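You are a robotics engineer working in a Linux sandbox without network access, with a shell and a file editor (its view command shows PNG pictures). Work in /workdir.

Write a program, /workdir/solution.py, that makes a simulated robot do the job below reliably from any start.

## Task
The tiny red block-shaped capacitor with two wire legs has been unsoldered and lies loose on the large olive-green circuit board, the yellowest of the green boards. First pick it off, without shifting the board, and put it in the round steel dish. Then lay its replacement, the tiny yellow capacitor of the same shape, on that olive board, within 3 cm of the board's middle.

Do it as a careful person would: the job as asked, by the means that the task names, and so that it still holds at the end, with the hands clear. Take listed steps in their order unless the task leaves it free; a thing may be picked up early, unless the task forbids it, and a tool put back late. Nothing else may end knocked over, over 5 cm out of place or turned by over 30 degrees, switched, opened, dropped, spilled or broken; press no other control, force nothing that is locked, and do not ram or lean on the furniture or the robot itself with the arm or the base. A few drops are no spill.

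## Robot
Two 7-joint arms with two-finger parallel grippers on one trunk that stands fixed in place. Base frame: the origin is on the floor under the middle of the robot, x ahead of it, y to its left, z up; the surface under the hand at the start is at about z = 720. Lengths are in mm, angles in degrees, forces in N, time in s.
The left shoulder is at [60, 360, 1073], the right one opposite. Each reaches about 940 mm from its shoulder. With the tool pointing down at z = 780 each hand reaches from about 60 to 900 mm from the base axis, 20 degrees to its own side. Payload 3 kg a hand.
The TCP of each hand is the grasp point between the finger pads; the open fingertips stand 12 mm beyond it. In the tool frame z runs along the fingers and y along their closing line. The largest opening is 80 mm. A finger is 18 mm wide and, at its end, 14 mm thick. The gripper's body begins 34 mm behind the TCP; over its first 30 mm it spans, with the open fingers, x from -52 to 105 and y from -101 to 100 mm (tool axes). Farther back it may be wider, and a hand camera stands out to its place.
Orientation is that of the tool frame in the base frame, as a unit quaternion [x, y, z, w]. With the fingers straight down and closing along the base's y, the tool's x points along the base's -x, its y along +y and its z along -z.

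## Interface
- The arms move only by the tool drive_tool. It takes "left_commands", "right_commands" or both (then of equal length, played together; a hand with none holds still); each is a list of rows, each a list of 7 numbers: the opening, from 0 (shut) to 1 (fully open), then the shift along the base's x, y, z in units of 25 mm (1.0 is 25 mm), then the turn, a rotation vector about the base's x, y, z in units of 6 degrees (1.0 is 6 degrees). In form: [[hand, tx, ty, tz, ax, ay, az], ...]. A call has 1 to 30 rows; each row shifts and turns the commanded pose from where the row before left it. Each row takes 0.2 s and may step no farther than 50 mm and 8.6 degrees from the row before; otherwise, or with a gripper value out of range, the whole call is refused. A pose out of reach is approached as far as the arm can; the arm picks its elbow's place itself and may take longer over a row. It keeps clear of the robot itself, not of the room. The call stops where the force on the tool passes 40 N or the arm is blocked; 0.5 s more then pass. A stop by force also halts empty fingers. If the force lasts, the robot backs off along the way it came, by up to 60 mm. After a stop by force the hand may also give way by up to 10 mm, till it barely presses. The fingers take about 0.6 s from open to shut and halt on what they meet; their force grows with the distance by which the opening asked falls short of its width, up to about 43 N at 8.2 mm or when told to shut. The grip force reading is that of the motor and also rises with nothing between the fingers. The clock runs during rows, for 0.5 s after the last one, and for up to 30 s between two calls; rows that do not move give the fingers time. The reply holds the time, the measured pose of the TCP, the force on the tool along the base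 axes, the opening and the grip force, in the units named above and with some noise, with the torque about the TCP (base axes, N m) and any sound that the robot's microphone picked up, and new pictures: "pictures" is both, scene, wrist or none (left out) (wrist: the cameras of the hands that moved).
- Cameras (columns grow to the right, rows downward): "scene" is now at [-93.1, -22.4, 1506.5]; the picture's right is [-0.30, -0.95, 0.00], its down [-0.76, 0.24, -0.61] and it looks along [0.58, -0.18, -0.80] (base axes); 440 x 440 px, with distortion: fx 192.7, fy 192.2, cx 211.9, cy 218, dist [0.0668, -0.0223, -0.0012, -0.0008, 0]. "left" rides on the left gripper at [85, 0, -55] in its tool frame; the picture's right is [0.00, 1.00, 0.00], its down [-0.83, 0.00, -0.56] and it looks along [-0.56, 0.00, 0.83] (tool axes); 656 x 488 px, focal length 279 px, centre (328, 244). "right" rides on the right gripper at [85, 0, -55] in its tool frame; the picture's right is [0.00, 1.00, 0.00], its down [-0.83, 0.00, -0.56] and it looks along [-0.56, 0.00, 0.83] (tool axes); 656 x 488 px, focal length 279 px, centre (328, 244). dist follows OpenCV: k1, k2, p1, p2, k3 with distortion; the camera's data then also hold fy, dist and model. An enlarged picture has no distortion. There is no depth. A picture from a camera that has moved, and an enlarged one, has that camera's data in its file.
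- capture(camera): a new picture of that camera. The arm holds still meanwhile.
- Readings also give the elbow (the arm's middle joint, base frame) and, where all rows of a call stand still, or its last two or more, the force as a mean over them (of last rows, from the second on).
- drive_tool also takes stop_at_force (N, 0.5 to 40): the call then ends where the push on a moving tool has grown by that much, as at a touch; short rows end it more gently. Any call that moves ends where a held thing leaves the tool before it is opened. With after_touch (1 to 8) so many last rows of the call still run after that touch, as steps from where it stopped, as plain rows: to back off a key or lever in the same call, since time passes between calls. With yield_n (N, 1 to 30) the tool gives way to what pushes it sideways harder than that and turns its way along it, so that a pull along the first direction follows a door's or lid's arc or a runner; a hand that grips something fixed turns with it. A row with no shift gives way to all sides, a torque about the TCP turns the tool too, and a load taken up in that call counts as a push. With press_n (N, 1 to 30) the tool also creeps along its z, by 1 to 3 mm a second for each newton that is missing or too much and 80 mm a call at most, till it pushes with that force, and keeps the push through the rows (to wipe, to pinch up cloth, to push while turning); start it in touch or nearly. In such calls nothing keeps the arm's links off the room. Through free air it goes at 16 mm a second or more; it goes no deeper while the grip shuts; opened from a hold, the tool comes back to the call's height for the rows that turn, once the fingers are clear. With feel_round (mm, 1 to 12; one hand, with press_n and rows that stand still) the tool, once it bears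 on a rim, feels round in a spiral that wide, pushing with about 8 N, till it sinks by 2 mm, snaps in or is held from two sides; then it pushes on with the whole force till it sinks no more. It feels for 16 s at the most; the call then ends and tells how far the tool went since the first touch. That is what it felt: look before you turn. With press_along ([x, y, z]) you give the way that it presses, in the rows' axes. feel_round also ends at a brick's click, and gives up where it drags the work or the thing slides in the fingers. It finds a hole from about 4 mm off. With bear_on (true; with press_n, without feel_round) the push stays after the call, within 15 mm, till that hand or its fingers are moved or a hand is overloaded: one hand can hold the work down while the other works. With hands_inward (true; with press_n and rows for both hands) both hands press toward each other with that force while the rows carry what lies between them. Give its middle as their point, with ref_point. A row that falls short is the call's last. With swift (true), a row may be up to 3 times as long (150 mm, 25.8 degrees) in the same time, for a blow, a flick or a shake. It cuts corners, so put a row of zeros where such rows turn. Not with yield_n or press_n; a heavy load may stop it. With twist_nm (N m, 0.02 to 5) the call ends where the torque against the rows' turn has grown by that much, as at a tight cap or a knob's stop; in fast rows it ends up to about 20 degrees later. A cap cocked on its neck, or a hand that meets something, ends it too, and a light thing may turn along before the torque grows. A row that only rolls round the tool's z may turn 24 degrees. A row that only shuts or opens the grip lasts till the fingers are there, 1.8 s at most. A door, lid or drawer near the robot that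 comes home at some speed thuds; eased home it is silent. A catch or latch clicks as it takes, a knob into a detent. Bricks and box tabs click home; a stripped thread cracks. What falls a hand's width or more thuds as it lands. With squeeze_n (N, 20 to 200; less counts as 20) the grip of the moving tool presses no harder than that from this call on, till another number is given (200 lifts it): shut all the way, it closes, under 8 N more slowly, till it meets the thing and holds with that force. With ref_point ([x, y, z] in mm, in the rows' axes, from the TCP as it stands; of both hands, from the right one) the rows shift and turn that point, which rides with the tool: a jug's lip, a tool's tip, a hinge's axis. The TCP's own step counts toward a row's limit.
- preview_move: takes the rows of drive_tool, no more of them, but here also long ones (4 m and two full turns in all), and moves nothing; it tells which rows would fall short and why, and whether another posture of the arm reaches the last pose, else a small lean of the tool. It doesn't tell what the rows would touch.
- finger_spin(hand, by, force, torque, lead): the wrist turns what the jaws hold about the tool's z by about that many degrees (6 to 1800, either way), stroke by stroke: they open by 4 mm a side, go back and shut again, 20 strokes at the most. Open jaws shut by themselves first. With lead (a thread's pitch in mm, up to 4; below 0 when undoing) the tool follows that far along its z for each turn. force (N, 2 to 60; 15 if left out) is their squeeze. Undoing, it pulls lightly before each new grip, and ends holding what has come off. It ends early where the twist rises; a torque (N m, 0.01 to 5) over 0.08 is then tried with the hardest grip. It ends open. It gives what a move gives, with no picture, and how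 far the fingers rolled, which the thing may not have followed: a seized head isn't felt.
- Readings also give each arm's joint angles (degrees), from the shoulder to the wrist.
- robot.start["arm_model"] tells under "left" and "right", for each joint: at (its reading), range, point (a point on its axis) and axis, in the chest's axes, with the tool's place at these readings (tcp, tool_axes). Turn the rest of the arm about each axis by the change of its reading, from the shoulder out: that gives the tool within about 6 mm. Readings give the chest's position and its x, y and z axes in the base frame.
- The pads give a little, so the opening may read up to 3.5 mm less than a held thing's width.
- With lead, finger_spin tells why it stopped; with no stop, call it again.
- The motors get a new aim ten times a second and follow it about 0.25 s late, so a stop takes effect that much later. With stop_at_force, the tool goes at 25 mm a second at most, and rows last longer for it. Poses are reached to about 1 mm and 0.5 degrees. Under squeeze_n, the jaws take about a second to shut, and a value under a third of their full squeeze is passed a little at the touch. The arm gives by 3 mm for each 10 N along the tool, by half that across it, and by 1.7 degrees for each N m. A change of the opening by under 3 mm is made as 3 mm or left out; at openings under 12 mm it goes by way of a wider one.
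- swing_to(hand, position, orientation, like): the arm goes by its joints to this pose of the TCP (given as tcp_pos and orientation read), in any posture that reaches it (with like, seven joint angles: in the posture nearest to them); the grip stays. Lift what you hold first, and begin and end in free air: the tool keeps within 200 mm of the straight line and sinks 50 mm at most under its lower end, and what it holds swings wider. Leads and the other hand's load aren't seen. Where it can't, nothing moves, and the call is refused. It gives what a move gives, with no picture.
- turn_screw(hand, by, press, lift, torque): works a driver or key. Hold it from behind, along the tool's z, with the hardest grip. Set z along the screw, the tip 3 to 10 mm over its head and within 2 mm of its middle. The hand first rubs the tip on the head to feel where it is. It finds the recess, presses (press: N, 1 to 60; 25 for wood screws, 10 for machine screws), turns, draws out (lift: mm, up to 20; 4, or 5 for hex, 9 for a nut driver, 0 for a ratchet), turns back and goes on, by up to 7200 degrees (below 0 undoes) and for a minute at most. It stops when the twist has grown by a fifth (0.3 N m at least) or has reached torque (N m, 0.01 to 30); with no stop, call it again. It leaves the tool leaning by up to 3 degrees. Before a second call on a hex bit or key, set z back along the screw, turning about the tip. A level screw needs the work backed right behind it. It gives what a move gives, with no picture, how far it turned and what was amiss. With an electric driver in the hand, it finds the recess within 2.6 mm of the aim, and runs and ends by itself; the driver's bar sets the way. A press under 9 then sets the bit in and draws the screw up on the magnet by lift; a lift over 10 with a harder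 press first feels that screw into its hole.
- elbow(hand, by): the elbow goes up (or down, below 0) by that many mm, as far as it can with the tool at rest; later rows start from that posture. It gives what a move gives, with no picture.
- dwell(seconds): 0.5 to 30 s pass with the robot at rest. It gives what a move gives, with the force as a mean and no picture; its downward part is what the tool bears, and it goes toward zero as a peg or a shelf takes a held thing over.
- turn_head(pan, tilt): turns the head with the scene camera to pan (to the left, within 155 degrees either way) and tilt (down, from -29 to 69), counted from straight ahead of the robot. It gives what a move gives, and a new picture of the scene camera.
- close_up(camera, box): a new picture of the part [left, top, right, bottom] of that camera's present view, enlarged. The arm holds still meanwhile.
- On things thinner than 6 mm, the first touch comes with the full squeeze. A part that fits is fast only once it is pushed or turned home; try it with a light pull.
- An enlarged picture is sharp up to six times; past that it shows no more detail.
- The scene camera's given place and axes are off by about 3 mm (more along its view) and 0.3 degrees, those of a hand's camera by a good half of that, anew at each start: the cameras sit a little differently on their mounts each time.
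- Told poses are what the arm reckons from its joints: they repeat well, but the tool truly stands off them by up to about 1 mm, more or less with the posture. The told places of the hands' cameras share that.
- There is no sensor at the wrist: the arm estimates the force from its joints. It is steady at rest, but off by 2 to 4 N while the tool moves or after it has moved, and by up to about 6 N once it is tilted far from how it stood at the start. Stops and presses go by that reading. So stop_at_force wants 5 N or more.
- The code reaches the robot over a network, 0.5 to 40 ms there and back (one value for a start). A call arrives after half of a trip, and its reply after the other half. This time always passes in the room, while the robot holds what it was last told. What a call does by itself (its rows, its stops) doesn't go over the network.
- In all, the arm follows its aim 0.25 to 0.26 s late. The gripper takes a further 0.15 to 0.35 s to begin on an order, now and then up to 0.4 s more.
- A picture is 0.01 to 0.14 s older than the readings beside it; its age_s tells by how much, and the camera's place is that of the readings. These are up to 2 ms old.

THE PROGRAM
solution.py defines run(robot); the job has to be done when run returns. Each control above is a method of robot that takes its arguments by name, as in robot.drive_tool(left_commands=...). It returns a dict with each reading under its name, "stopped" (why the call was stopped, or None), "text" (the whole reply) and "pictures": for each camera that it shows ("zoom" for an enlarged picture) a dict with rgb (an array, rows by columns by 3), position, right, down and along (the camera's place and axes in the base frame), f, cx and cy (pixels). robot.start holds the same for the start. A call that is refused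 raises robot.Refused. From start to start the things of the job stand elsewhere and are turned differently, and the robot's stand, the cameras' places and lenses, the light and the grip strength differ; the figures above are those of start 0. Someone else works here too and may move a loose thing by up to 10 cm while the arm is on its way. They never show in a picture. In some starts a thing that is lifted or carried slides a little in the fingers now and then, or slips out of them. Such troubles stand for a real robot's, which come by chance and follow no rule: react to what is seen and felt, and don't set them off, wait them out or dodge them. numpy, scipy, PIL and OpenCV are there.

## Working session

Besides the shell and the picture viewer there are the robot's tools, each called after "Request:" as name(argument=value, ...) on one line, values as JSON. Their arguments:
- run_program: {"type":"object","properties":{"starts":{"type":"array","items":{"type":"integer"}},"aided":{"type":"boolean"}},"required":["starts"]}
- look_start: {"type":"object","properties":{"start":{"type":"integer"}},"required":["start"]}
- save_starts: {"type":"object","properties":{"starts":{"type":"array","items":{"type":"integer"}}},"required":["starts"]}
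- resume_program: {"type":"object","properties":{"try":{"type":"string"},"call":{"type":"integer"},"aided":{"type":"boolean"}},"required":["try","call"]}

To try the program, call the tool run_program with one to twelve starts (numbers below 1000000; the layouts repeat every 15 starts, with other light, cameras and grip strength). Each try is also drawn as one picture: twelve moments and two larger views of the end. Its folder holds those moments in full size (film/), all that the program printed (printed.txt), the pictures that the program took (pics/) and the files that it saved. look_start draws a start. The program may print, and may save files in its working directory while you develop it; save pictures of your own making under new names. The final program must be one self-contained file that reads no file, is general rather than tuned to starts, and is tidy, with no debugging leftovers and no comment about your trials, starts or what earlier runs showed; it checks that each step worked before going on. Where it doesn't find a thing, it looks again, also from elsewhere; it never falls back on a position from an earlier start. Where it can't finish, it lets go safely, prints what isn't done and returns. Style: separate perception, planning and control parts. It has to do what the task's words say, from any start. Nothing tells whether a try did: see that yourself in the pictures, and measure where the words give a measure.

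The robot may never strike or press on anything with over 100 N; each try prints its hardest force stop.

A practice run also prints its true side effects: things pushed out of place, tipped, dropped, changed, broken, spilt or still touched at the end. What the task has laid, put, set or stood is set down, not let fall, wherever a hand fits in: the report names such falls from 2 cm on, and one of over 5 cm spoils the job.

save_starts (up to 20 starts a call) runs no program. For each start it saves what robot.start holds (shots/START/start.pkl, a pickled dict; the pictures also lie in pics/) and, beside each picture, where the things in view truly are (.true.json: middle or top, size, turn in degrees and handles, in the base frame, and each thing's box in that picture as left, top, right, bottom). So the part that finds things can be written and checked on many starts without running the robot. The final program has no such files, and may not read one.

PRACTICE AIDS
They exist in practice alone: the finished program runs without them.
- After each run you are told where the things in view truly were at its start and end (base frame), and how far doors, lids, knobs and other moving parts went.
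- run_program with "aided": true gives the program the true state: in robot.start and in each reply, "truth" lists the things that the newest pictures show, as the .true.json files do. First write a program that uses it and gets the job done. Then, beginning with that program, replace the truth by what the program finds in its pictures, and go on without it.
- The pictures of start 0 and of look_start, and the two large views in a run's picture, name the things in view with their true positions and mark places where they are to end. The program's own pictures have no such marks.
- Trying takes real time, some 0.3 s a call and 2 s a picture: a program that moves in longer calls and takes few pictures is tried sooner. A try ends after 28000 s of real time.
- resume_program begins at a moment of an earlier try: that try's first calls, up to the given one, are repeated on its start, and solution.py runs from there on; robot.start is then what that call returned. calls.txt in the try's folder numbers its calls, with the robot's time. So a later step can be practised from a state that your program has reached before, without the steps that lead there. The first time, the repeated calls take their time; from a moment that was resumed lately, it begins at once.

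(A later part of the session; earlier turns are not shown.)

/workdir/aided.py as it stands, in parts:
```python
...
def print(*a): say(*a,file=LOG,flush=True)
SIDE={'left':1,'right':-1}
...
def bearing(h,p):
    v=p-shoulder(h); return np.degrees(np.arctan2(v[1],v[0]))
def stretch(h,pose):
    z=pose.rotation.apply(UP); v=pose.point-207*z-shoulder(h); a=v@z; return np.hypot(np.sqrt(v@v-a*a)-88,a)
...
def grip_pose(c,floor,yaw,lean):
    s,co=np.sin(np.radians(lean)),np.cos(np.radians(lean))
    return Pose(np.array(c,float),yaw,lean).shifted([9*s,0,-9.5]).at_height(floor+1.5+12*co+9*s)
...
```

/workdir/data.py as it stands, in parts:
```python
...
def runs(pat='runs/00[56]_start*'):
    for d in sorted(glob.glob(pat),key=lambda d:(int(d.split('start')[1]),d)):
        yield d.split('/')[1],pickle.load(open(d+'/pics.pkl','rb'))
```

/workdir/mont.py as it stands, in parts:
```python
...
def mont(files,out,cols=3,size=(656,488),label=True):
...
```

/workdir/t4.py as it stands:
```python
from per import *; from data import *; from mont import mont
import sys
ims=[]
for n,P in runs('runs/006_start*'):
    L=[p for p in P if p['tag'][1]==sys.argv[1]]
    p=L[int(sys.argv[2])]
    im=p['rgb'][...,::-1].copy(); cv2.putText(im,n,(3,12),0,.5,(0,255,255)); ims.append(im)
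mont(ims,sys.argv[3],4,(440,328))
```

View /workdir/my/a.png

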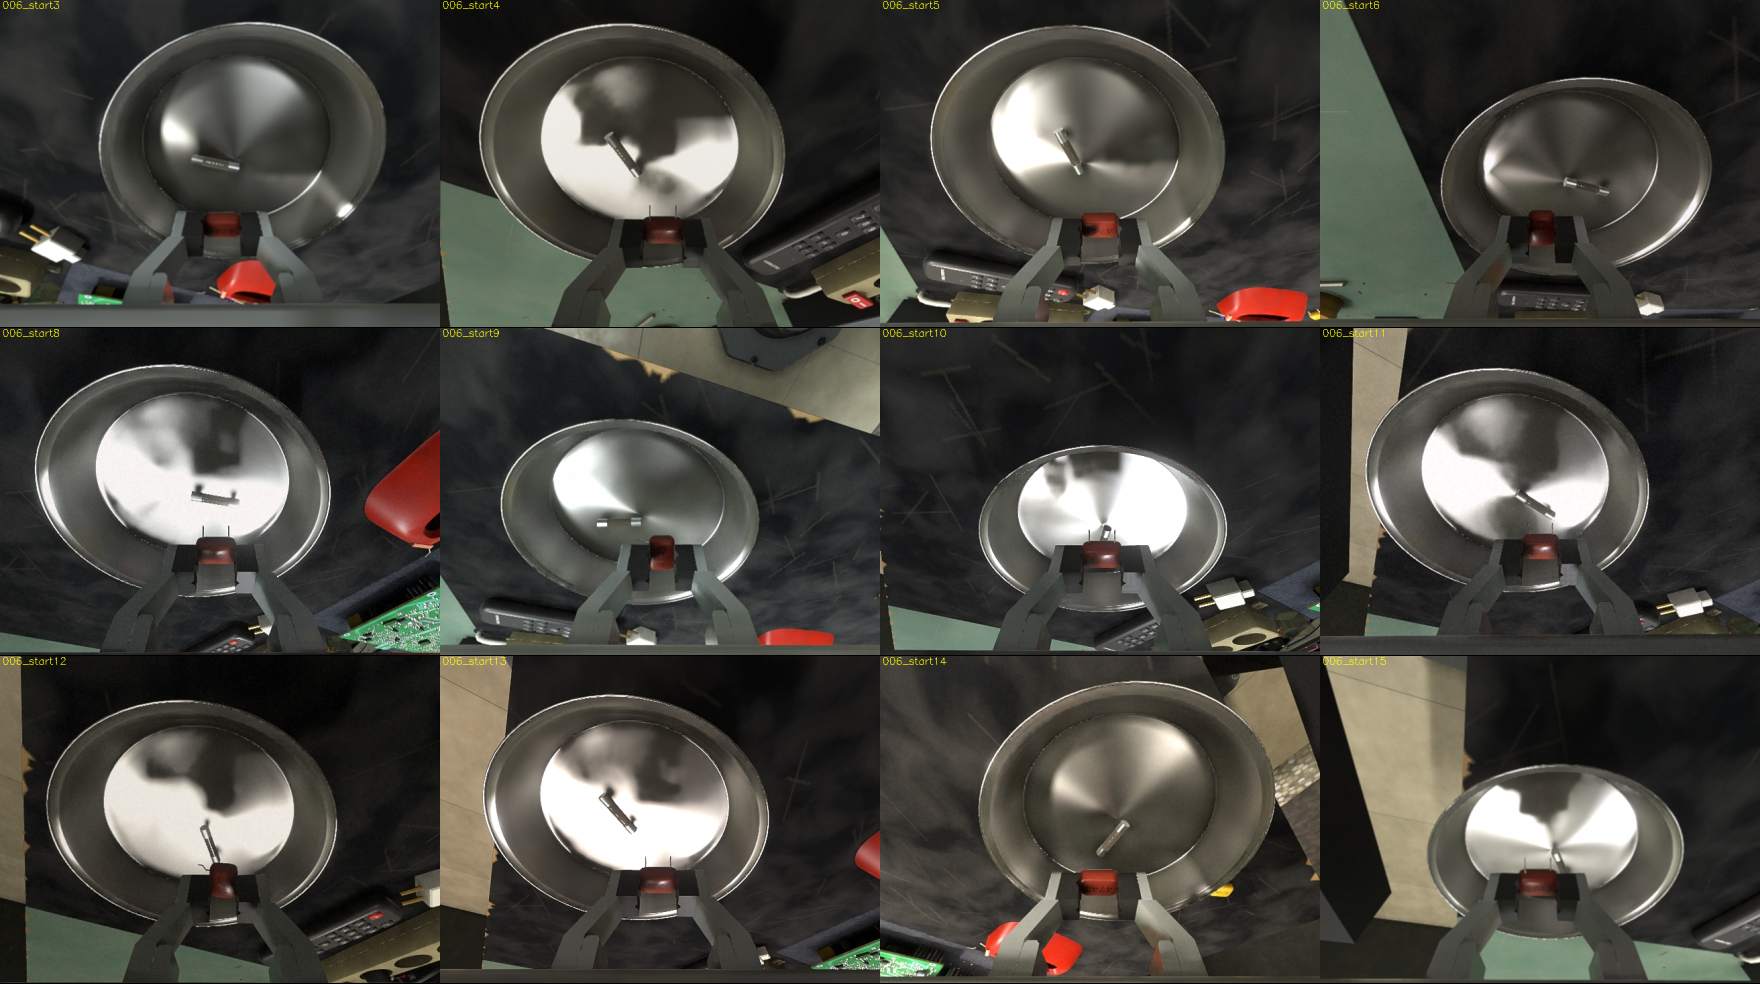

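View /workdir/my/b.png

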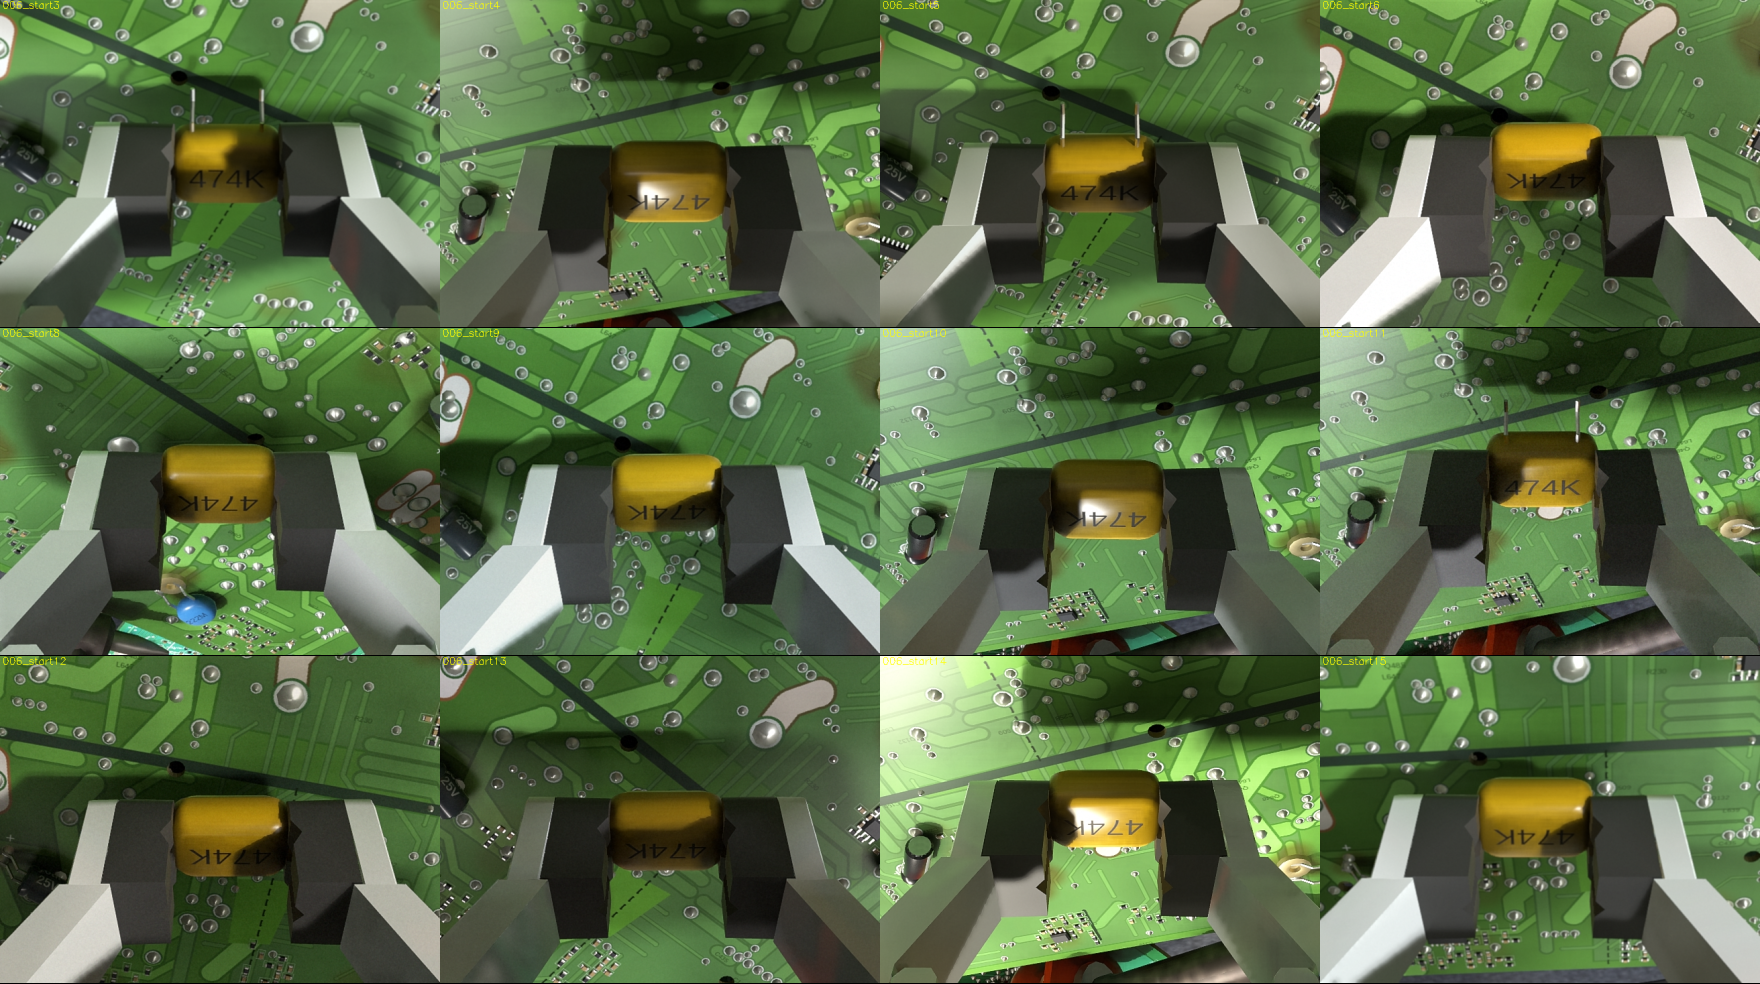

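```bash
cd /workdir && cat > t5.py <<'E'
from per import *; from data import *; from mont import mont
ims=[]
for n,P in runs('runs/006_start*'):
    T=P[-1]['T']; print(n,T['steel parts dish']['size'],T['steel parts dish']['foot_top_z'],T['red film capacitor']['size'])
    if n.split('start')[1] in('6','9','12'):
        for tag,i in (('capB',0),('held',0),('held',1),('laid',0)):
            ims.append([p for p in P if p['tag'][1]==tag][i]['rgb'][...,::-1].copy())
b=np.array(T['olive power supply board']['centre'])
for k,t in T.items(): print(k,(np.array(t['centre'])-b)[:2].round(),t['size'],t.get('foot_top_z'))
mont(ims,'my/a.png',4,(440,328))
E
python3 t5.py; python3 t4.py laidfar -1 my/b.png
```

```text
006_start3 [150.0, 146.0, 42.0] [720.0, 762.0] [22.0, 20.0, 8.0]
006_start4 [150.0, 146.0, 42.0] [720.0, 762.0] [22.0, 20.0, 8.0]
006_start5 [150.0, 146.0, 42.0] [720.0, 762.0] [22.0, 20.0, 8.0]
006_start6 [150.0, 146.0, 42.0] [720.0, 762.0] [22.0, 20.0, 8.0]
006_start8 [150.0, 146.0, 42.0] [720.0, 762.0] [22.0, 20.0, 8.0]
006_start9 [150.0, 146.0, 42.0] [720.0, 762.0] [22.0, 20.0, 8.0]
006_start10 [150.0, 146.0, 42.0] [720.0, 762.0] [22.0, 20.0, 8.0]
006_start11 [150.0, 146.0, 42.0] [720.0, 762.0] [22.0, 20.0, 8.0]
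006_start12 [150.0, 146.0, 42.0] [720.0, 762.0] [22.0, 20.0, 8.0]
006_start13 [150.0, 146.0, 42.0] [720.0, 762.0] [22.0, 20.0, 8.0]
006_start14 [150.0, 146.0, 42.0] [720.0, 762.0] [22.0, 20.0, 8.0]
006_start15 [150.0, 146.0, 42.0] [720.0, 762.0] [22.0, 20.0, 8.0]
red film capacitor [-482. -333.] [22.0, 20.0, 8.0] [734.0, 742.0]
steel parts dish [-467. -349.] [150.0, 146.0, 42.0] [720.0, 762.0]
new yellow film capacitor [-7.  1.] [22.0, 20.0, 8.0] [755.0, 763.0]
olive power supply board [0. 0.] [198.0, 158.0, 36.0] [720.0, 756.0]
black remote control [-225. -366.] [46.0, 175.0, 17.0] [720.0, 737.0]
blackened glass fuse [-456. -358.] [32.0, 6.0, 7.0] [734.0, 741.0]
cut-off white plug [-197. -246.] [59.0, 34.0, 15.0] [720.0, 735.0]
black iron plug [-119. -377.] [36.0, 40.0, 43.0] [721.0, 764.0]Traceback (most recent call last):
  File "/workdir/t5.py", line 9, in <module>
    for k,t in T.items(): print(k,(np.array(t['centre'])-b)[:2].round(),t['size'],t.get('foot_top_z'))
                                                                        ~^^^^^^^^
KeyError: 'size'
```

View /workdir/my/a.png

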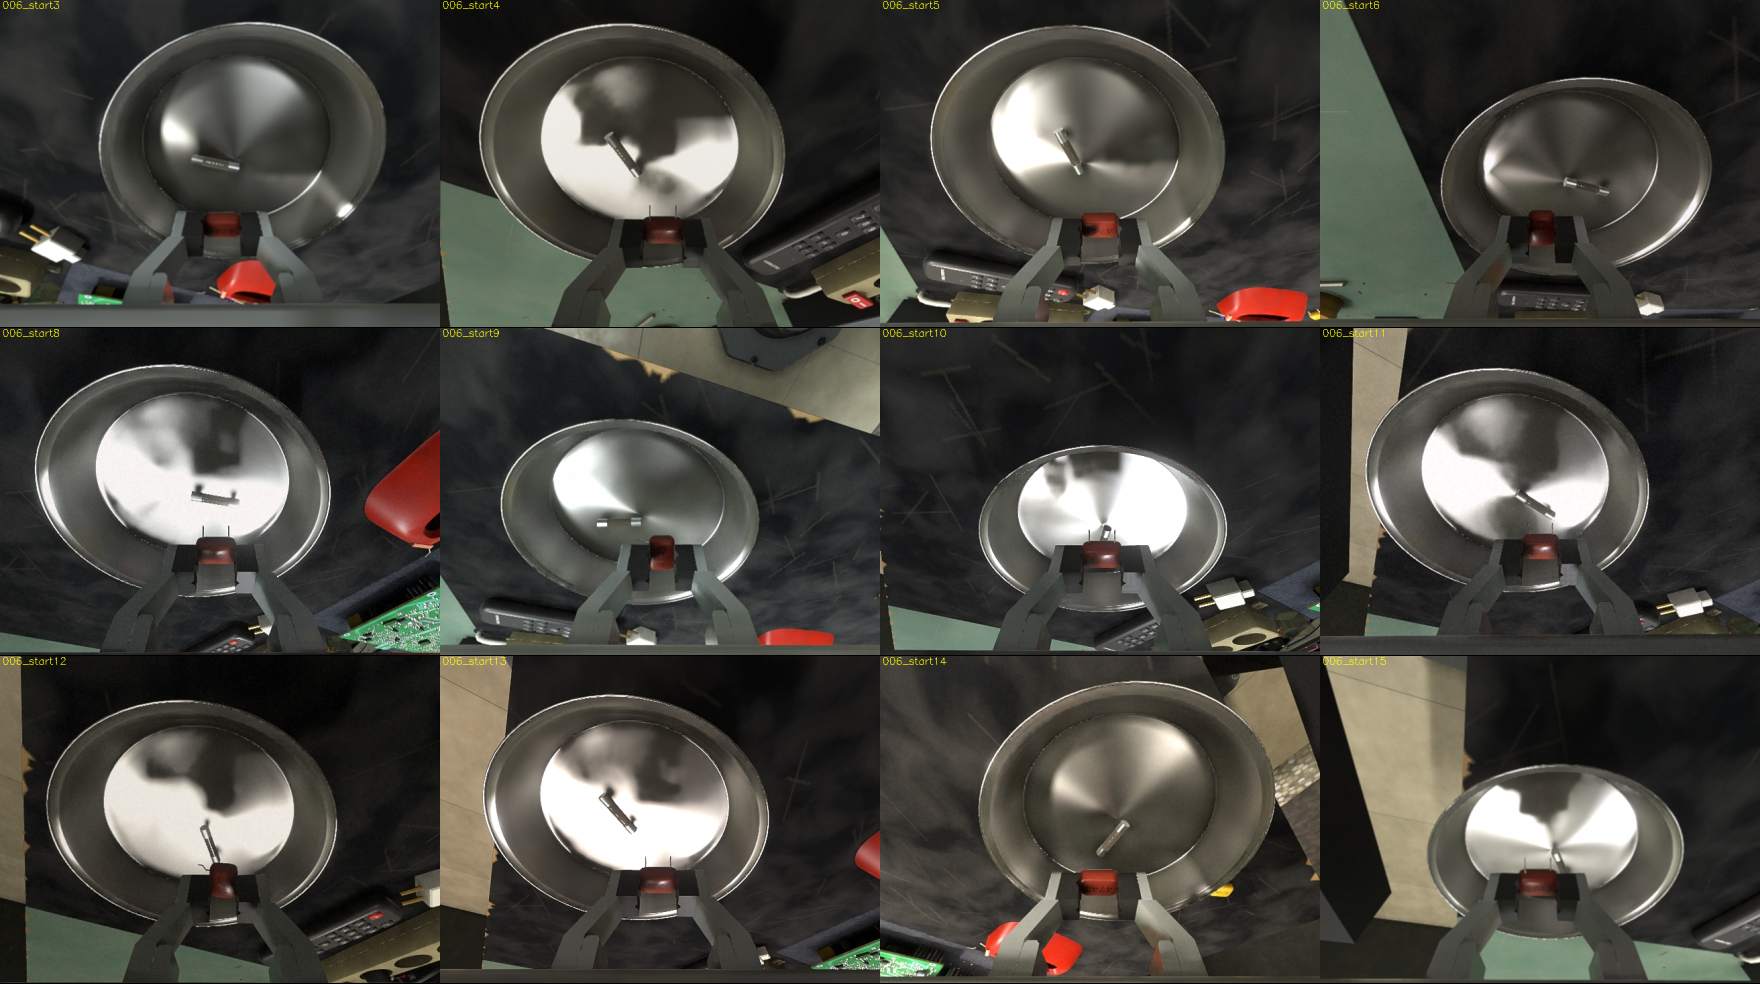

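View /workdir/my/b.png

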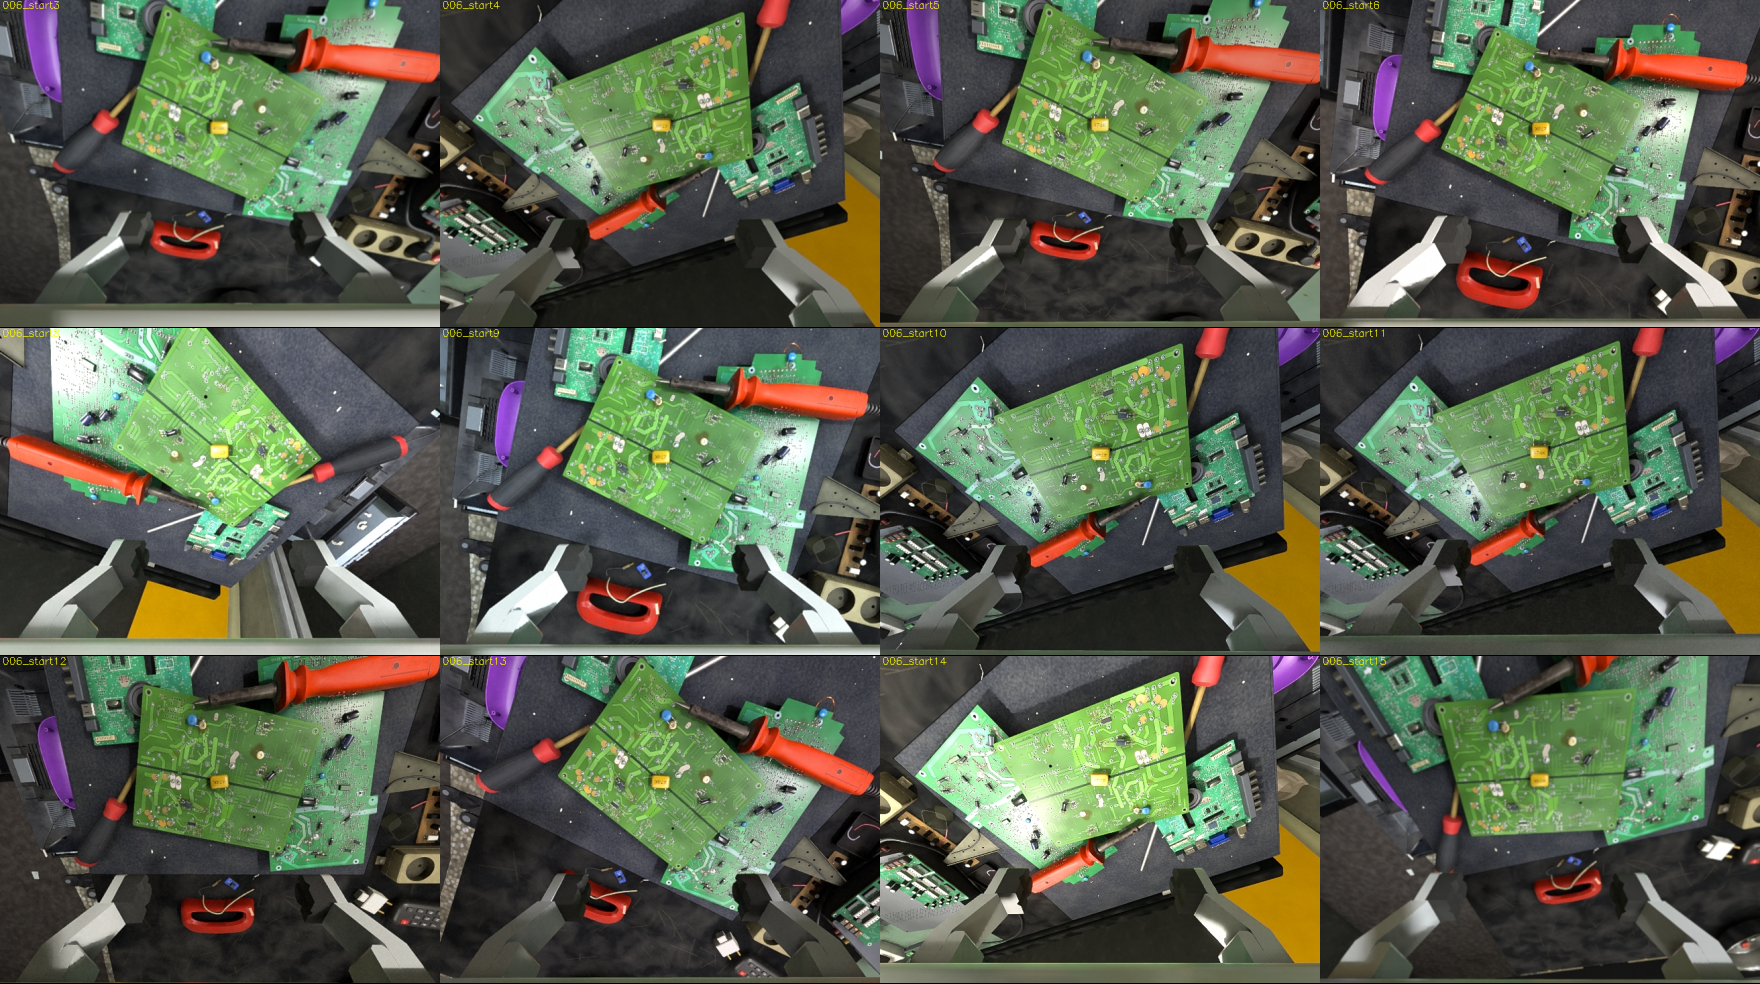

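```bash
cd /workdir && sed -i "s/t\['size'\],t.get/t.get('size'),t.get/; s/; print(n,T\[.*$//" t5.py && python3 t5.py
```

```text
red film capacitor [-482. -333.] [22.0, 20.0, 8.0] [734.0, 742.0]
steel parts dish [-467. -349.] [150.0, 146.0, 42.0] [720.0, 762.0]
new yellow film capacitor [-7.  1.] [22.0, 20.0, 8.0] [755.0, 763.0]
olive power supply board [0. 0.] [198.0, 158.0, 36.0] [720.0, 756.0]
black remote control [-225. -366.] [46.0, 175.0, 17.0] [720.0, 737.0]
blackened glass fuse [-456. -358.] [32.0, 6.0, 7.0] [734.0, 741.0]
cut-off white plug [-197. -246.] [59.0, 34.0, 15.0] [720.0, 735.0]
black iron plug [-119. -377.] [36.0, 40.0, 43.0] [721.0, 764.0]
red strip switch [-126. -419.] None None
red handle housing [-235.    6.] [122.0, 74.0, 19.0] [720.0, 739.0]
cream wire offcut [-195.   -6.] None None
long screwdriver [48. 83.] [410.0, 30.0, 30.0] [708.0, 751.0]
small clear cup [ -65. -248.] [32.0, 32.0, 20.0] [720.0, 740.0]
tiny blue sensor board [-168.  -17.] [11.0, 22.0, 8.0] [720.0, 728.0]
slate capacitor [-99. -88.] [20.0, 7.0, 7.0] [740.0, 748.0]
amplifier board [   8. -365.] [88.0, 126.0, 16.0] [756.0, 777.0]
small grey capacitor [-28.  44.] [18.0, 6.0, 7.0] [755.0, 762.0]
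small flux brush [-247. -722.] [141.0, 8.0, 8.0] [718.0, 729.0]
flux tin lid [-193. -721.] [66.0, 64.0, 8.0] [735.0, 743.0]
tin of flux paste [-193. -721.] [60.0, 60.0, 20.0] [720.0, 740.0]
block battery [-153. -831.] [26.0, 18.0, 48.0] [720.0, 768.0]
blue solder sucker [-228. -875.] [147.0, 20.0, 20.0] [719.0, 740.0]
small black capacitor [  7. -60.] [19.0, 6.0, 7.0] [755.0, 762.0]
blue disc capacitor [62. 28.] [18.0, 10.0, 4.0] [755.0, 760.0]
fat black capacitor [ -30. -114.] [24.0, 12.0, 12.0] [740.0, 753.0]
teal disc capacitor [   1. -122.] [15.0, 7.0, 4.0] [740.0, 745.0]
long television board [  24. -125.] [144.0, 306.0, 24.0] [720.0, 744.0]
slim navy capacitor [  25. -129.] [20.0, 8.0, 8.0] [740.0, 748.0]
cut jack lead [-166.    7.] [15.0, 14.0, 4.0] [719.0, 725.0]
round mini speaker [86. 88.] [36.0, 36.0, 10.0] [733.0, 747.0]
big navy capacitor [  38. -144.] [23.0, 10.0, 10.0] [740.0, 751.0]
jack lead's cut tail [-178.   27.] None None
black 220uF capacitor [  68. -142.] [21.0, 10.0, 10.0] [740.0, 750.0]
orange soldering iron [  99. -111.] [287.0, 39.0, 37.0] [730.0, 783.0]
square television mainboard [127. 106.] [141.0, 167.0, 17.0] [718.0, 749.0]
```

View /workdir/my/a.png

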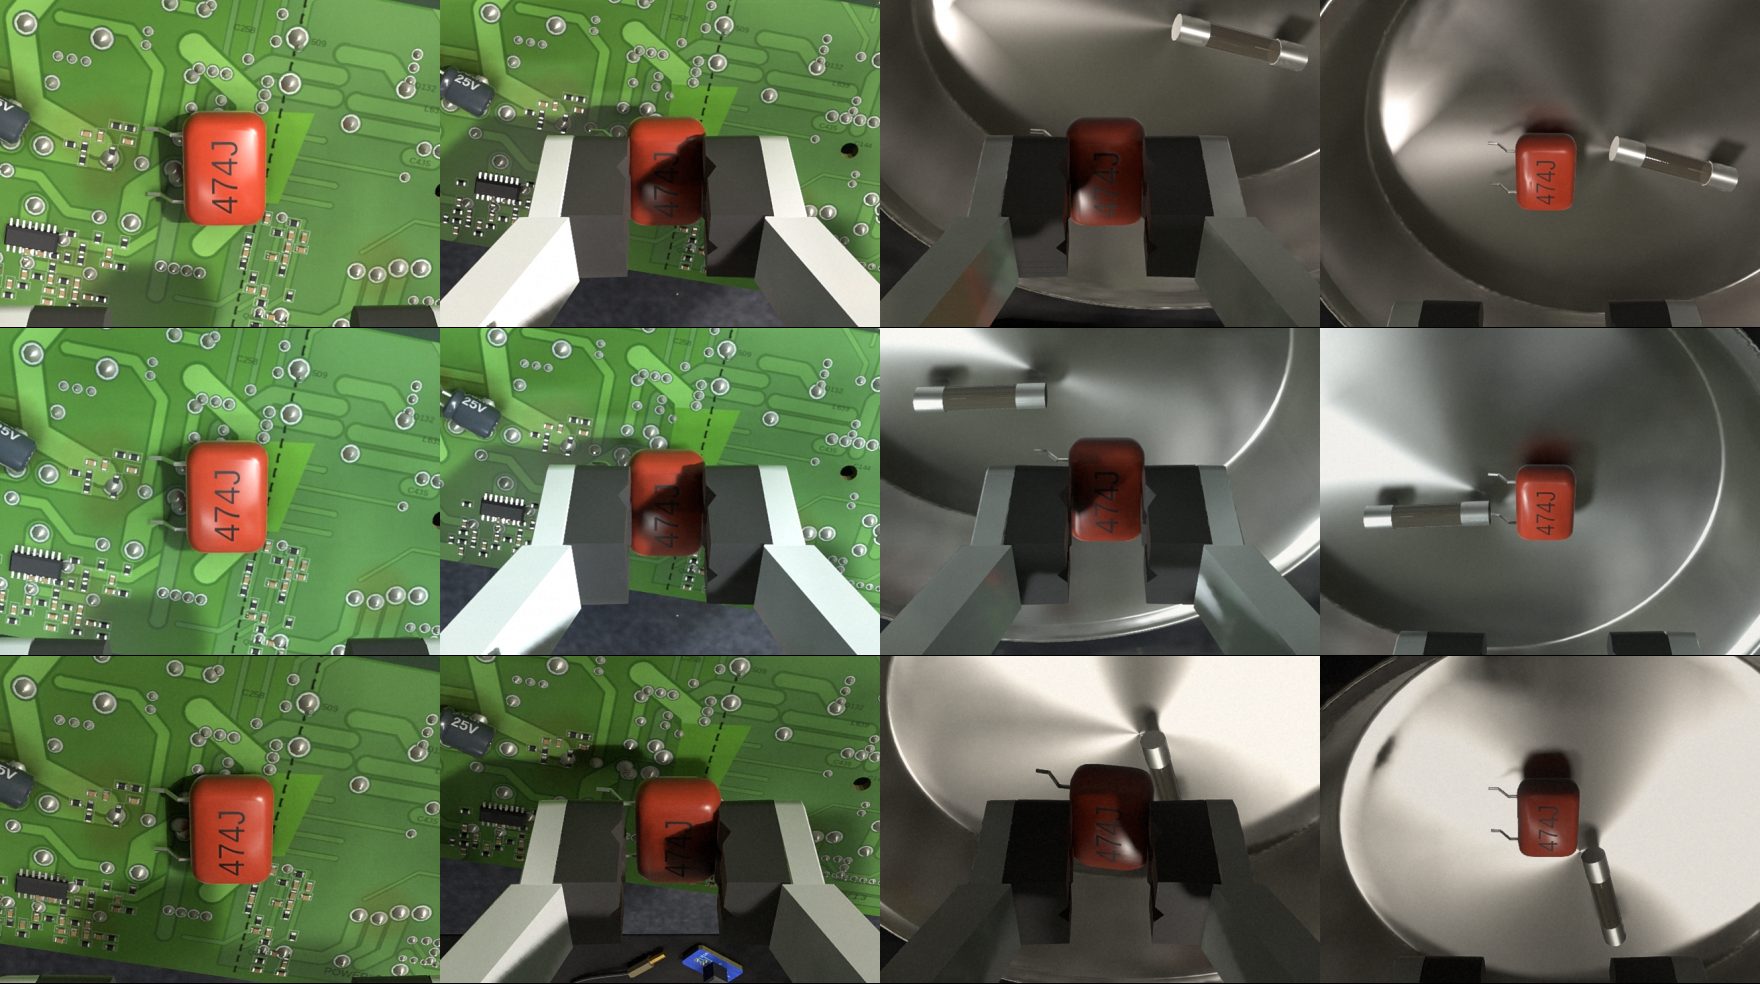

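```bash
cd /workdir && for s in 12 9 6; do grep -v MOVED runs/006_start$s/log.txt | sed -n '8,19p' | cut -c1-135; echo; done; grep 'MOVED.*red' runs/006_start12/log.txt
```

```text
down 18.2 left [812.9  91.  769.9] -180 6 err [-0.3  0.6  0. ] 0.2 -0.0 w 31.5 F [-0.8, 0.7, -0.8] j [14.0, 69.8, 11.0, 53.6, -15.7, 52
grip 19.5 0 16.1 20.9
lift 20.5 left [812.9  91.  784.4] -180 6 err [-0.1  0.4  0.7] 0.2 -0.2 w 16.1 F [0.8, -0.5, -0.7] j [13.5, 67.9, 11.5, 55.1, -15.4, 52
carry 24.5 left [ 450.  -197.   783.5] -60 0 err [-0.4 -0.6  0.3] 0.3 0.4 w 13.6 F [-0.6, -0.7, 0.6] j [61.9, 46.2, -7.7, 94.3, 8.7, 40
 25.5 left [ 416.5 -187.9  783.5] -60 0 err [ 0.4  0.8 -0.4] -0.3 -0.3 w 13.6 F [-1.1, 0.4, -0.4] j [63.8, 42.3, -7.2, 102.1, 8.5, 35.8
 26.5 left [ 416.5 -187.9  755.5] -60 0 err [ 0.  -0.7 -0.3] 0.3 0.1 w 13.6 F [-0.6, 0.1, 0.2] j [63.5, 46.0, -6.7, 100.3, 8.6, 34.3, -
set 27.8 left [ 416.5 -187.9  749.5] -60 0 err [ 0.5 -0.2  2.1] 0.3 0.0 w 13.6 F [0.2, -0.5, 3.6] j [64.6, 46.5, -8.0, 100.1, 10.5, 34.
grip 29.6 21.6 21.4 0.0
 31.1 left [ 416.5 -187.9  799.5] -60 0 err [-1.   0.2 -2. ] -0.3 0.2 w 21.4 F [-1.2, -0.2, -1.3] j [65.0, 40.8, -8.5, 102.3, 9.1, 37.8
 32.5 left [ 416.5 -187.9  889.5] -60 0 err [-0.5 -0.1  0.3] -0.3 -0.3 w 79.8 F [-0.2, -1.2, 1.0] j [65.7, 30.8, -9.5, 103.5, 6.4, 45.9
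 33.6 left [ 364.5 -217.9  889.5] -60 0 err [ 0.4 -0.2 -0.1] 0.2 -0.1 w 79.8 F [0.6, 1.1, 1.5] j [69.4, 30.8, -8.0, 103.3, 5.8, 46.3, -
park 39.0 left [ 420.  560. 1020.] 0 0 err [-0.3 -0.4  0.8] -0.0 -0.1 w 79.8 F [-0.3, -0.7, -0.4] j [23.0, -31.0, -50.5, 146.5, -27.9, 

down 18.3 right [812.7  -9.  771.2] 180 18 err [1.1 0.7 0.4] -0.1 -0.1 w 31.7 F [-0.8, 0.5, 0.9] j [18.8, 72.9, 13.4, 51.4, -28.8, 42.3
grip 19.6 0 13.3 25.0
lift 20.6 right [812.7  -9.  785.7] 180 18 err [-0.7 -0.1 -0.7] -0.0 -0.2 w 13.3 F [1.4, 0.1, 0.9] j [18.7, 70.5, 13.3, 53.8, -29.1, 42
carry 25.9 right [ 399.  -290.   783.5] 15 0 err [-0.8  0.3 -0.4] 0.1 0.4 w 13.1 F [1.0, -0.4, 0.3] j [23.1, 11.7, -7.5, 163.3, 14.0, 5
 26.9 right [ 399.  -290.   783.5] 15 0 err [ 0.1 -0.2 -0.2] 0.1 0.1 w 13.1 F [-0.9, -0.7, 0.1] j [21.2, 11.7, -5.7, 163.2, 15.4, 5.4, 
 27.9 right [ 399.  -290.   755.5] 15 0 err [-0.  -0.1  0.3] 0.1 -0.2 w 13.1 F [-1.4, -1.6, 1.1] j [15.5, 18.5, 0.7, 161.6, 18.6, -0.4,
  !! True ["stopped in row 4 (right hand): the force on the tool changed by as much as was asked; the commanded pose now lies on the ro
set 29.2 right [ 399.  -290.   749.5] 15 0 err [0.7 0.2 4.7] 0.2 -0.2 w 13.3 F [0.0, 0.2, 0.9] j [15.3, 19.0, 0.9, 161.3, 18.6, -0.6, -
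grip 30.5 21.3 21.2 0.0
 32.0 right [ 399.  -290.   799.5] 15 0 err [ 0.3 -0.1  0.2] 0.2 0.1 w 21.2 F [-1.3, -0.2, -0.4] j [26.6, 7.8, -11.9, 164.2, 11.3, 8.4,
 33.4 right [ 399.  -290.   889.5] 15 0 err [-0.3 -1.  -0.2] 0.1 -0.1 w 79.9 F [0.4, 0.2, -0.9] j [26.8, -13.8, -17.4, 165.8, -9.2, 27.
 34.6 right [ 414.5 -348.   889.5] 15 0 err [-0.3 -0.   0. ] -0.1 0.3 w 79.9 F [-0.5, 0.0, 1.8] j [22.5, -12.5, -23.0, 164.0, -10.1, 28

down 18.2 right [812.7  -9.  771.2] 180 18 err [0.4 0.7 1.3] -0.2 0.1 w 31.6 F [-1.1, -1.0, -0.1] j [18.4, 72.7, 14.1, 51.8, -30.0, 42.
grip 19.6 0 13.3 30.0
lift 20.5 right [812.7  -9.  785.7] 180 18 err [ 0.6 -0.5 -0.6] -0.2 0.1 w 13.3 F [-0.3, 0.0, -0.6] j [18.1, 70.8, 14.3, 53.5, -30.0, 4
carry 26.3 right [ 423.7 -405.   783.5] 0 0 err [-1.1  0.3 -0.4] 0.2 0.1 w 13.3 F [-1.4, -1.8, 0.8] j [7.1, 13.5, -9.5, 159.8, 18.5, 7.
 27.2 right [ 423.7 -405.   783.5] 0 0 err [ 1.   0.2 -0.7] 0.2 0.1 w 13.3 F [-1.8, -1.9, 0.5] j [7.1, 13.7, -9.7, 159.4, 18.3, 7.6, -2
 28.2 right [ 423.7 -405.   755.5] 0 0 err [-0.8  0.5  0.3] -0.2 -0.3 w 13.3 F [-0.1, -1.6, 0.6] j [0.7, 19.7, -2.2, 158.1, 23.2, 2.0, 
  !! True ["stopped in row 4 (right hand): the force on the tool changed by as much as was asked; the commanded pose now lies on the ro
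set 29.4 right [ 423.7 -405.   749.5] 0 0 err [ 0.3 -0.   3.9] -0.1 -0.1 w 13.3 F [0.1, -0.7, -0.3] j [0.5, 20.3, -2.1, 157.6, 23.1, 2.
grip 30.8 21.3 21.4 0.1
 32.3 right [ 423.7 -405.   799.5] 0 0 err [-0.  -0.3 -0.1] 0.3 0.2 w 21.4 F [0.1, 0.1, -2.1] j [12.6, 9.9, -16.0, 160.6, 13.5, 10.3, -
 34.1 right [ 423.7 -405.   889.5] 0 0 err [-1.   0.2  0.1] -0.1 -0.1 w 80.0 F [0.6, -2.5, -0.6] j [13.7, -10.7, -22.7, 162.3, -8.0, 27
 35.2 right [ 423.7 -465.   889.5] 0 0 err [ 0.4 -0.4  0.2] 0.0 -0.0 w 80.0 F [-0.4, -1.6, 1.4] j [9.8, -8.8, -27.7, 159.9, -8.8, 28.2,

     MOVED 20.5 red film capacitor [813.0, 95.0, 759.0] [814.0, 94.0, 775.0] -90.0 0
     MOVED 24.5 red film capacitor [814.0, 94.0, 775.0] [446.0, -199.0, 770.0] 30.0 8
     MOVED 25.5 red film capacitor [446.0, -199.0, 770.0] [414.0, -189.0, 770.0] 30.0 9
     MOVED 31.1 red film capacitor [414.0, -189.0, 770.0] [413.0, -190.0, 738.0] 30.0 0
```

```bash
cd /workdir && cat > t6.py <<'E'
import os; os.chdir('/tmp'); import sys; sys.path.insert(0,'/workdir')
from aided import *
for y in (-5,45,95):
  for h in SIDE:
    c=np.array([813,y-4,759.])
    for dev in (0,8,15):
        yaw=-SIDE[h]*(90+dev)
        say(y,h,dev,[ (round(min(stretch(h,grip_pose(c,755.5,yw,l)) for yw in (yaw,yaw+180,-yaw,-yaw+180)))) for l in range(0,46,5)], [round(stretch(h,grip_pose(c,755.5,yw,20))) for yw in (yaw,yaw+180,-yaw,-yaw+180)],round(bearing(h,c)))
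E
python3 t6.py; grep -h "^grip.* 0 " runs/00[56]*/log.txt | awk '{print $4}' | tr '\n' ' '
```

```text
-5 left 0 [757, 750, 743, 737, 732, 727, 724, 721, 719, 717] [791, 732, 732, 791] -26
-5 left 8 [757, 748, 739, 731, 724, 718, 713, 709, 705, 702] [782, 740, 724, 799] -26
-5 left 15 [757, 746, 736, 727, 718, 711, 705, 699, 695, 691] [774, 748, 718, 806] -26
-5 right 0 [749, 742, 736, 730, 725, 721, 718, 715, 713, 712] [782, 725, 725, 782] 25
-5 right 8 [749, 740, 732, 724, 718, 712, 707, 703, 699, 697] [773, 734, 718, 791] 25
-5 right 15 [749, 738, 729, 720, 712, 704, 698, 693, 689, 685] [765, 742, 712, 797] 25
45 left 0 [736, 730, 724, 719, 715, 711, 708, 706, 704, 704] [767, 715, 715, 767] -23
45 left 8 [736, 728, 720, 713, 707, 701, 697, 693, 690, 688] [758, 723, 707, 776] -23
45 left 15 [736, 726, 717, 708, 701, 694, 688, 683, 679, 676] [750, 731, 701, 783] -23
45 right 0 [771, 763, 756, 750, 744, 739, 735, 732, 729, 728] [807, 744, 744, 807] 28
45 right 8 [771, 761, 752, 744, 737, 730, 725, 720, 716, 713] [799, 752, 737, 816] 28
45 right 15 [771, 760, 749, 740, 731, 723, 717, 711, 706, 702] [790, 760, 731, 822] 28
95 left 0 [718, 713, 708, 704, 700, 697, 695, 694, 693, 693] [745, 700, 700, 745] -20
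95 left 8 [718, 711, 704, 697, 692, 687, 684, 680, 678, 677] [736, 709, 692, 754] -20
95 left 15 [718, 709, 700, 692, 686, 679, 674, 670, 666, 664] [728, 717, 686, 761] -20
95 right 0 [796, 787, 779, 772, 766, 760, 755, 751, 748, 746] [835, 766, 766, 835] 31
95 right 8 [796, 785, 776, 767, 759, 752, 745, 740, 736, 732] [826, 774, 759, 843] 31
95 right 15 [796, 784, 773, 762, 753, 745, 738, 732, 727, 722] [818, 781, 753, 849] 31
19.4 19.4 19.6 19.6 19.3 16.1 19.8 19.4 19.7 19.4 19.5 19.5 19.5 19.6 19.6 19.6 19.6 19.6 19.4 19.2 13.3 19.1 19.6 19.6 13.3 19.3 
```

```bash
cd /workdir && for d in runs/003_start6 runs/004_start6 runs/005_start6 runs/006_start3 runs/006_start11; do echo == $d; cat $d/log.txt $d/printed.txt 2>/dev/null | grep -E "^(grip|lift|carry|lost|down)|!!" | cut -c1-125 | head -16; done
```

```text
== runs/003_start6
== runs/004_start6
grip t 18.9 cmd [500.   0. 738.   0.   0.] pos [499.6, 0.6, 738.3] rerr [-0.2  0.1  0. ] F [-1.7, 1.2, -0.4] w 29.6 gf 0.1 j 
grip t 22.2 cmd [500.3  -0.1 732.2   0.    0. ] pos [500.3, 0.0, 732.2] rerr [-0.2  0.1  0. ] F [-1.4, 1.9, 1.1] w 29.6 gf 0.
grip t 28.0 cmd [500.   0. 738.   0.   0.] pos [499.3, 0.8, 738.0] rerr [-0.2  0.1  0. ] F [-0.9, 0.4, -0.1] w 29.6 gf 0.0 j 
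grip t 30.6 cmd [499.8   0.2 732.    0.    0. ] pos [499.7, 0.3, 732.0] rerr [-0.2  0.1  0. ] F [-1.8, -0.2, 1.4] w 29.6 gf 0
grip t 36.5 cmd [500.   0. 738.   0.   0.] pos [499.5, 0.8, 738.5] rerr [-0.2  0.1  0. ] F [-1.4, -1.1, 0.5] w 29.6 gf 0.1 j 
grip t 40.9 cmd [499.6   0.4 732.1   0.    0. ] pos [499.8, 0.4, 732.1] rerr [-0.2  0.1  0. ] F [0.5, -0.1, 1.5] w 29.6 gf 0.
grip t 50.6 cmd [499.7   0.  734.7   0.   25. ] pos [499.8, 0.0, 734.7] rerr [-0.1  0.1  0. ] F [1.8, 0.2, 0.6] w 29.6 gf 0.1
grip t 66.0 cmd [ 812.1   -5.   771.  -180.    20. ] pos [811.3, -4.8, 771.0] rerr [ 0.  -0.  -0.1] F [-0.5, 1.5, -0.3] w 35.
grip t 71.1 cmd [ 812.1   -5.   774.  -180.    20. ] pos [811.2, -4.7, 774.2] rerr [ 0. -0. -0.] F [-1.0, 2.2, -1.0] w 13.3 g
== runs/005_start6
down 18.6 right [812.7  -9.  771.2] 180 18 err [0.3 0.4 0.4] 0.2 -0.1 w 31.6 F [-1.2, -0.9, -0.5] j [18.3, 72.7, 14.2, 51.9, 
grip 19.9 0 13.3 30.2
lift 21.4 right [797.3  -9.  818.7] 180 18 err [-0.6  0.1  0.4] 0.4 0.1 w 13.3 F [1.2, -1.0, -1.6] j [16.9, 62.2, 14.8, 64.4,
  !! True ['stopped in row 26 (right hand): the held thing left the tool; the commanded pose is now the measured one']
carry 27.9 right [ 423.2 -411.9  887.5] -15 0 err [22.3 23.5 -1.5] 10.9 0.8 w 0.0 F [1.0, -0.2, 0.6] j [9.6, -6.0, -14.4, 158
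  !! True ["stopped in row 4 (right hand): the force on the tool changed by as much as was asked; the commanded pose now lies
down 38.1 right [ 385.7 -418.   748. ] -48 3 err [-0.4 -0.6  7.9] 0.1 0.2 w 32.0 F [-0.3, -1.4, 2.5] j [-9.5, 17.2, 3.9, 162.
grip 39.5 0 0.0 22.9
lift 40.8 right [ 387.4 -419.9  797.9] -48 3 err [-0.4  0.4 -0.1] 0.1 -0.2 w 0.0 F [0.5, -1.1, 0.2] j [-0.5, 6.8, -7.2, 165.2
  !! True ["stopped in row 3 (right hand): the force on the tool changed by as much as was asked; the commanded pose now lies
down 51.9 right [ 407.2 -399.4  747.5] -57 0 err [-0.9 -0.8  9.5] 0.2 -0.1 w 32.0 F [0.1, -1.3, 3.2] j [-5.6, 18.1, -0.7, 161
grip 53.2 0 0.0 23.0
lift 54.5 right [ 407.2 -399.4  797.5] -57 0 err [-0.2  1.1 -1.3] 0.1 -0.2 w 0.0 F [-1.0, -0.2, 0.5] j [-3.8, 8.6, -2.2, 163.
  !! True ["stopped in row 3 (right hand): the force on the tool changed by as much as was asked; the commanded pose now lies
down 65.9 right [ 428.4 -384.2  747.5] -54 0 err [-0.4 -0.5 10.5] 0.1 -0.1 w 32.4 F [-0.1, -1.6, 2.8] j [-4.5, 19.1, 0.1, 158
grip 67.2 0 0.0 22.5
== runs/006_start3
down 17.0 right [763.  -9. 769.] 90 0 err [ 0.3 -0.3 -0.2] 0.2 -0.2 w 31.9 F [0.2, -1.1, -0.5] j [22.2, 70.8, 8.4, 50.0, -8.9
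grip 18.5 0 19.6 25.7
lift 19.4 right [763.   -9.  783.5] 90 0 err [-0.2 -0.3 -0.4] -0.2 -0.2 w 19.6 F [0.7, 0.3, -0.4] j [22.0, 68.9, 8.5, 51.6, -
carry 22.4 right [ 439.  -152.   783.5] 30 0 err [ 0.7  0.5 -0.4] 0.4 0.5 w 19.6 F [0.5, 1.2, -1.0] j [32.3, 18.6, -2.9, 148.
  !! True ["stopped in row 5 (right hand): the force on the tool changed by as much as was asked; the commanded pose now lies
grip 27.2 27.6 27.6 0.1
down 45.7 right [307.  187.9 733.5] 76 0 err [ 0.   0.2 -0.8] -0.1 -0.1 w 31.9 F [0.7, 0.4, 0.2] j [58.3, 42.6, 6.8, 112.1, -
grip 47.5 0 19.6 26.3
lift 49.0 right [307.  187.9 783.5] 76 0 err [ 0.  -0.2  0.6] 0.0 0.2 w 19.6 F [1.2, -0.2, -1.1] j [57.1, 35.8, 8.3, 114.5, -
  !! True ['stopped in row 17 (right hand): the held thing left the tool; the commanded pose is now the measured one']
carry 52.9 right [797.9  -9.  785.1] 195 12 err [ 0.3 -0.1  0.4] 0.2 -0.3 w 12.4 F [0.9, -0.8, -1.7] j [12.9, 71.0, 23.5, 54.
down 74.2 right [801.9  -8.9 770.6] 192 12 err [ 0.6  0.7 -0.3] -0.1 -0.1 w 31.8 F [0.9, 1.3, -1.3] j [14.7, 74.3, 21.9, 49.5
grip 75.7 0 19.6 26.2
lift 76.6 right [801.9  -8.9 785.1] 192 12 err [-0.6 -0.5 -0.4] -0.1 -0.2 w 19.6 F [1.1, -0.4, -1.4] j [14.0, 71.7, 22.1, 52.
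carry 77.6 right [797.9  -9.  785.1] 195 12 err [0.  0.7 0.3] 0.2 0.3 w 19.6 F [1.8, 0.5, -1.4] j [13.2, 70.4, 22.7, 55.1, -3
grip 82.6 27.6 27.6 0.0
== runs/006_start11
down 17.4 left [713.  -9. 769.] -90 0 err [0.2 0.8 0. ] -0.0 -0.2 w 32.3 F [-0.9, -0.1, 0.5] j [23.4, 60.4, 8.7, 69.9, -9.5, 
grip 18.8 0 19.6 26.8
lift 19.7 left [713.   -9.  783.5] -90 0 err [-0.7 -0.1 -0.1] 0.0 -0.2 w 19.5 F [-1.8, 1.3, -0.3] j [23.4, 58.4, 8.7, 71.3, -
carry 23.3 left [ 321.  -205.   783.5] -60 0 err [ 0.2  0.2 -0.9] 0.3 0.2 w 19.3 F [-0.7, 1.0, -0.2] j [59.9, 38.3, 5.2, 109.
  !! True ["stopped in row 4 (left hand): the force on the tool changed by as much as was asked; the commanded pose now lies 
grip 28.1 27.3 27.3 0.1
down 47.4 left [235.4  -7.1 733.5] -32 0 err [ 0.3 -0.5 -0.4] 0.2 -0.3 w 31.7 F [-1.5, 0.1, 1.0] j [71.7, 26.8, -2.8, 149.6, 
grip 48.8 0 19.6 27.2
lift 50.3 left [235.4  -7.1 783.5] -32 0 err [-0.3  0.2  0.3] -0.3 0.4 w 19.3 F [-1.9, 1.3, 0.5] j [78.2, 16.7, -10.4, 152.7,
  !! True ['stopped in row 8 (left hand): the held thing left the tool; the commanded pose is now the measured one']
carry 52.5 left [748.   -9.  783.5] -30 0 err [-248.1    0.5   -0.1] -1.0 0.3 w 0.0 F [-1.4, 1.1, -0.1] j [53.6, 33.3, -12.7,
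down 69.2 left [453.5  -5.9 733.5] -29 0 err [0.1 0.2 0.3] -0.3 0.1 w 31.6 F [-1.7, -0.1, -0.1] j [53.6, 36.5, -8.7, 125.6, 1
grip 70.6 0 19.3 26.9
lift 72.1 left [453.5  -5.9 783.5] -29 0 err [-0.3 -0.2  0.4] 0.1 -0.1 w 19.3 F [-2.5, 1.0, -1.3] j [55.7, 29.1, -11.2, 128.3
carry 74.7 left [748.   -9.  783.5] -30 0 err [ 0.1  0.7 -0.5] -0.0 0.1 w 19.3 F [-1.2, 0.9, -0.1] j [34.2, 67.2, -11.0, 55.0
grip 79.4 27.3 27.3 0.1
```

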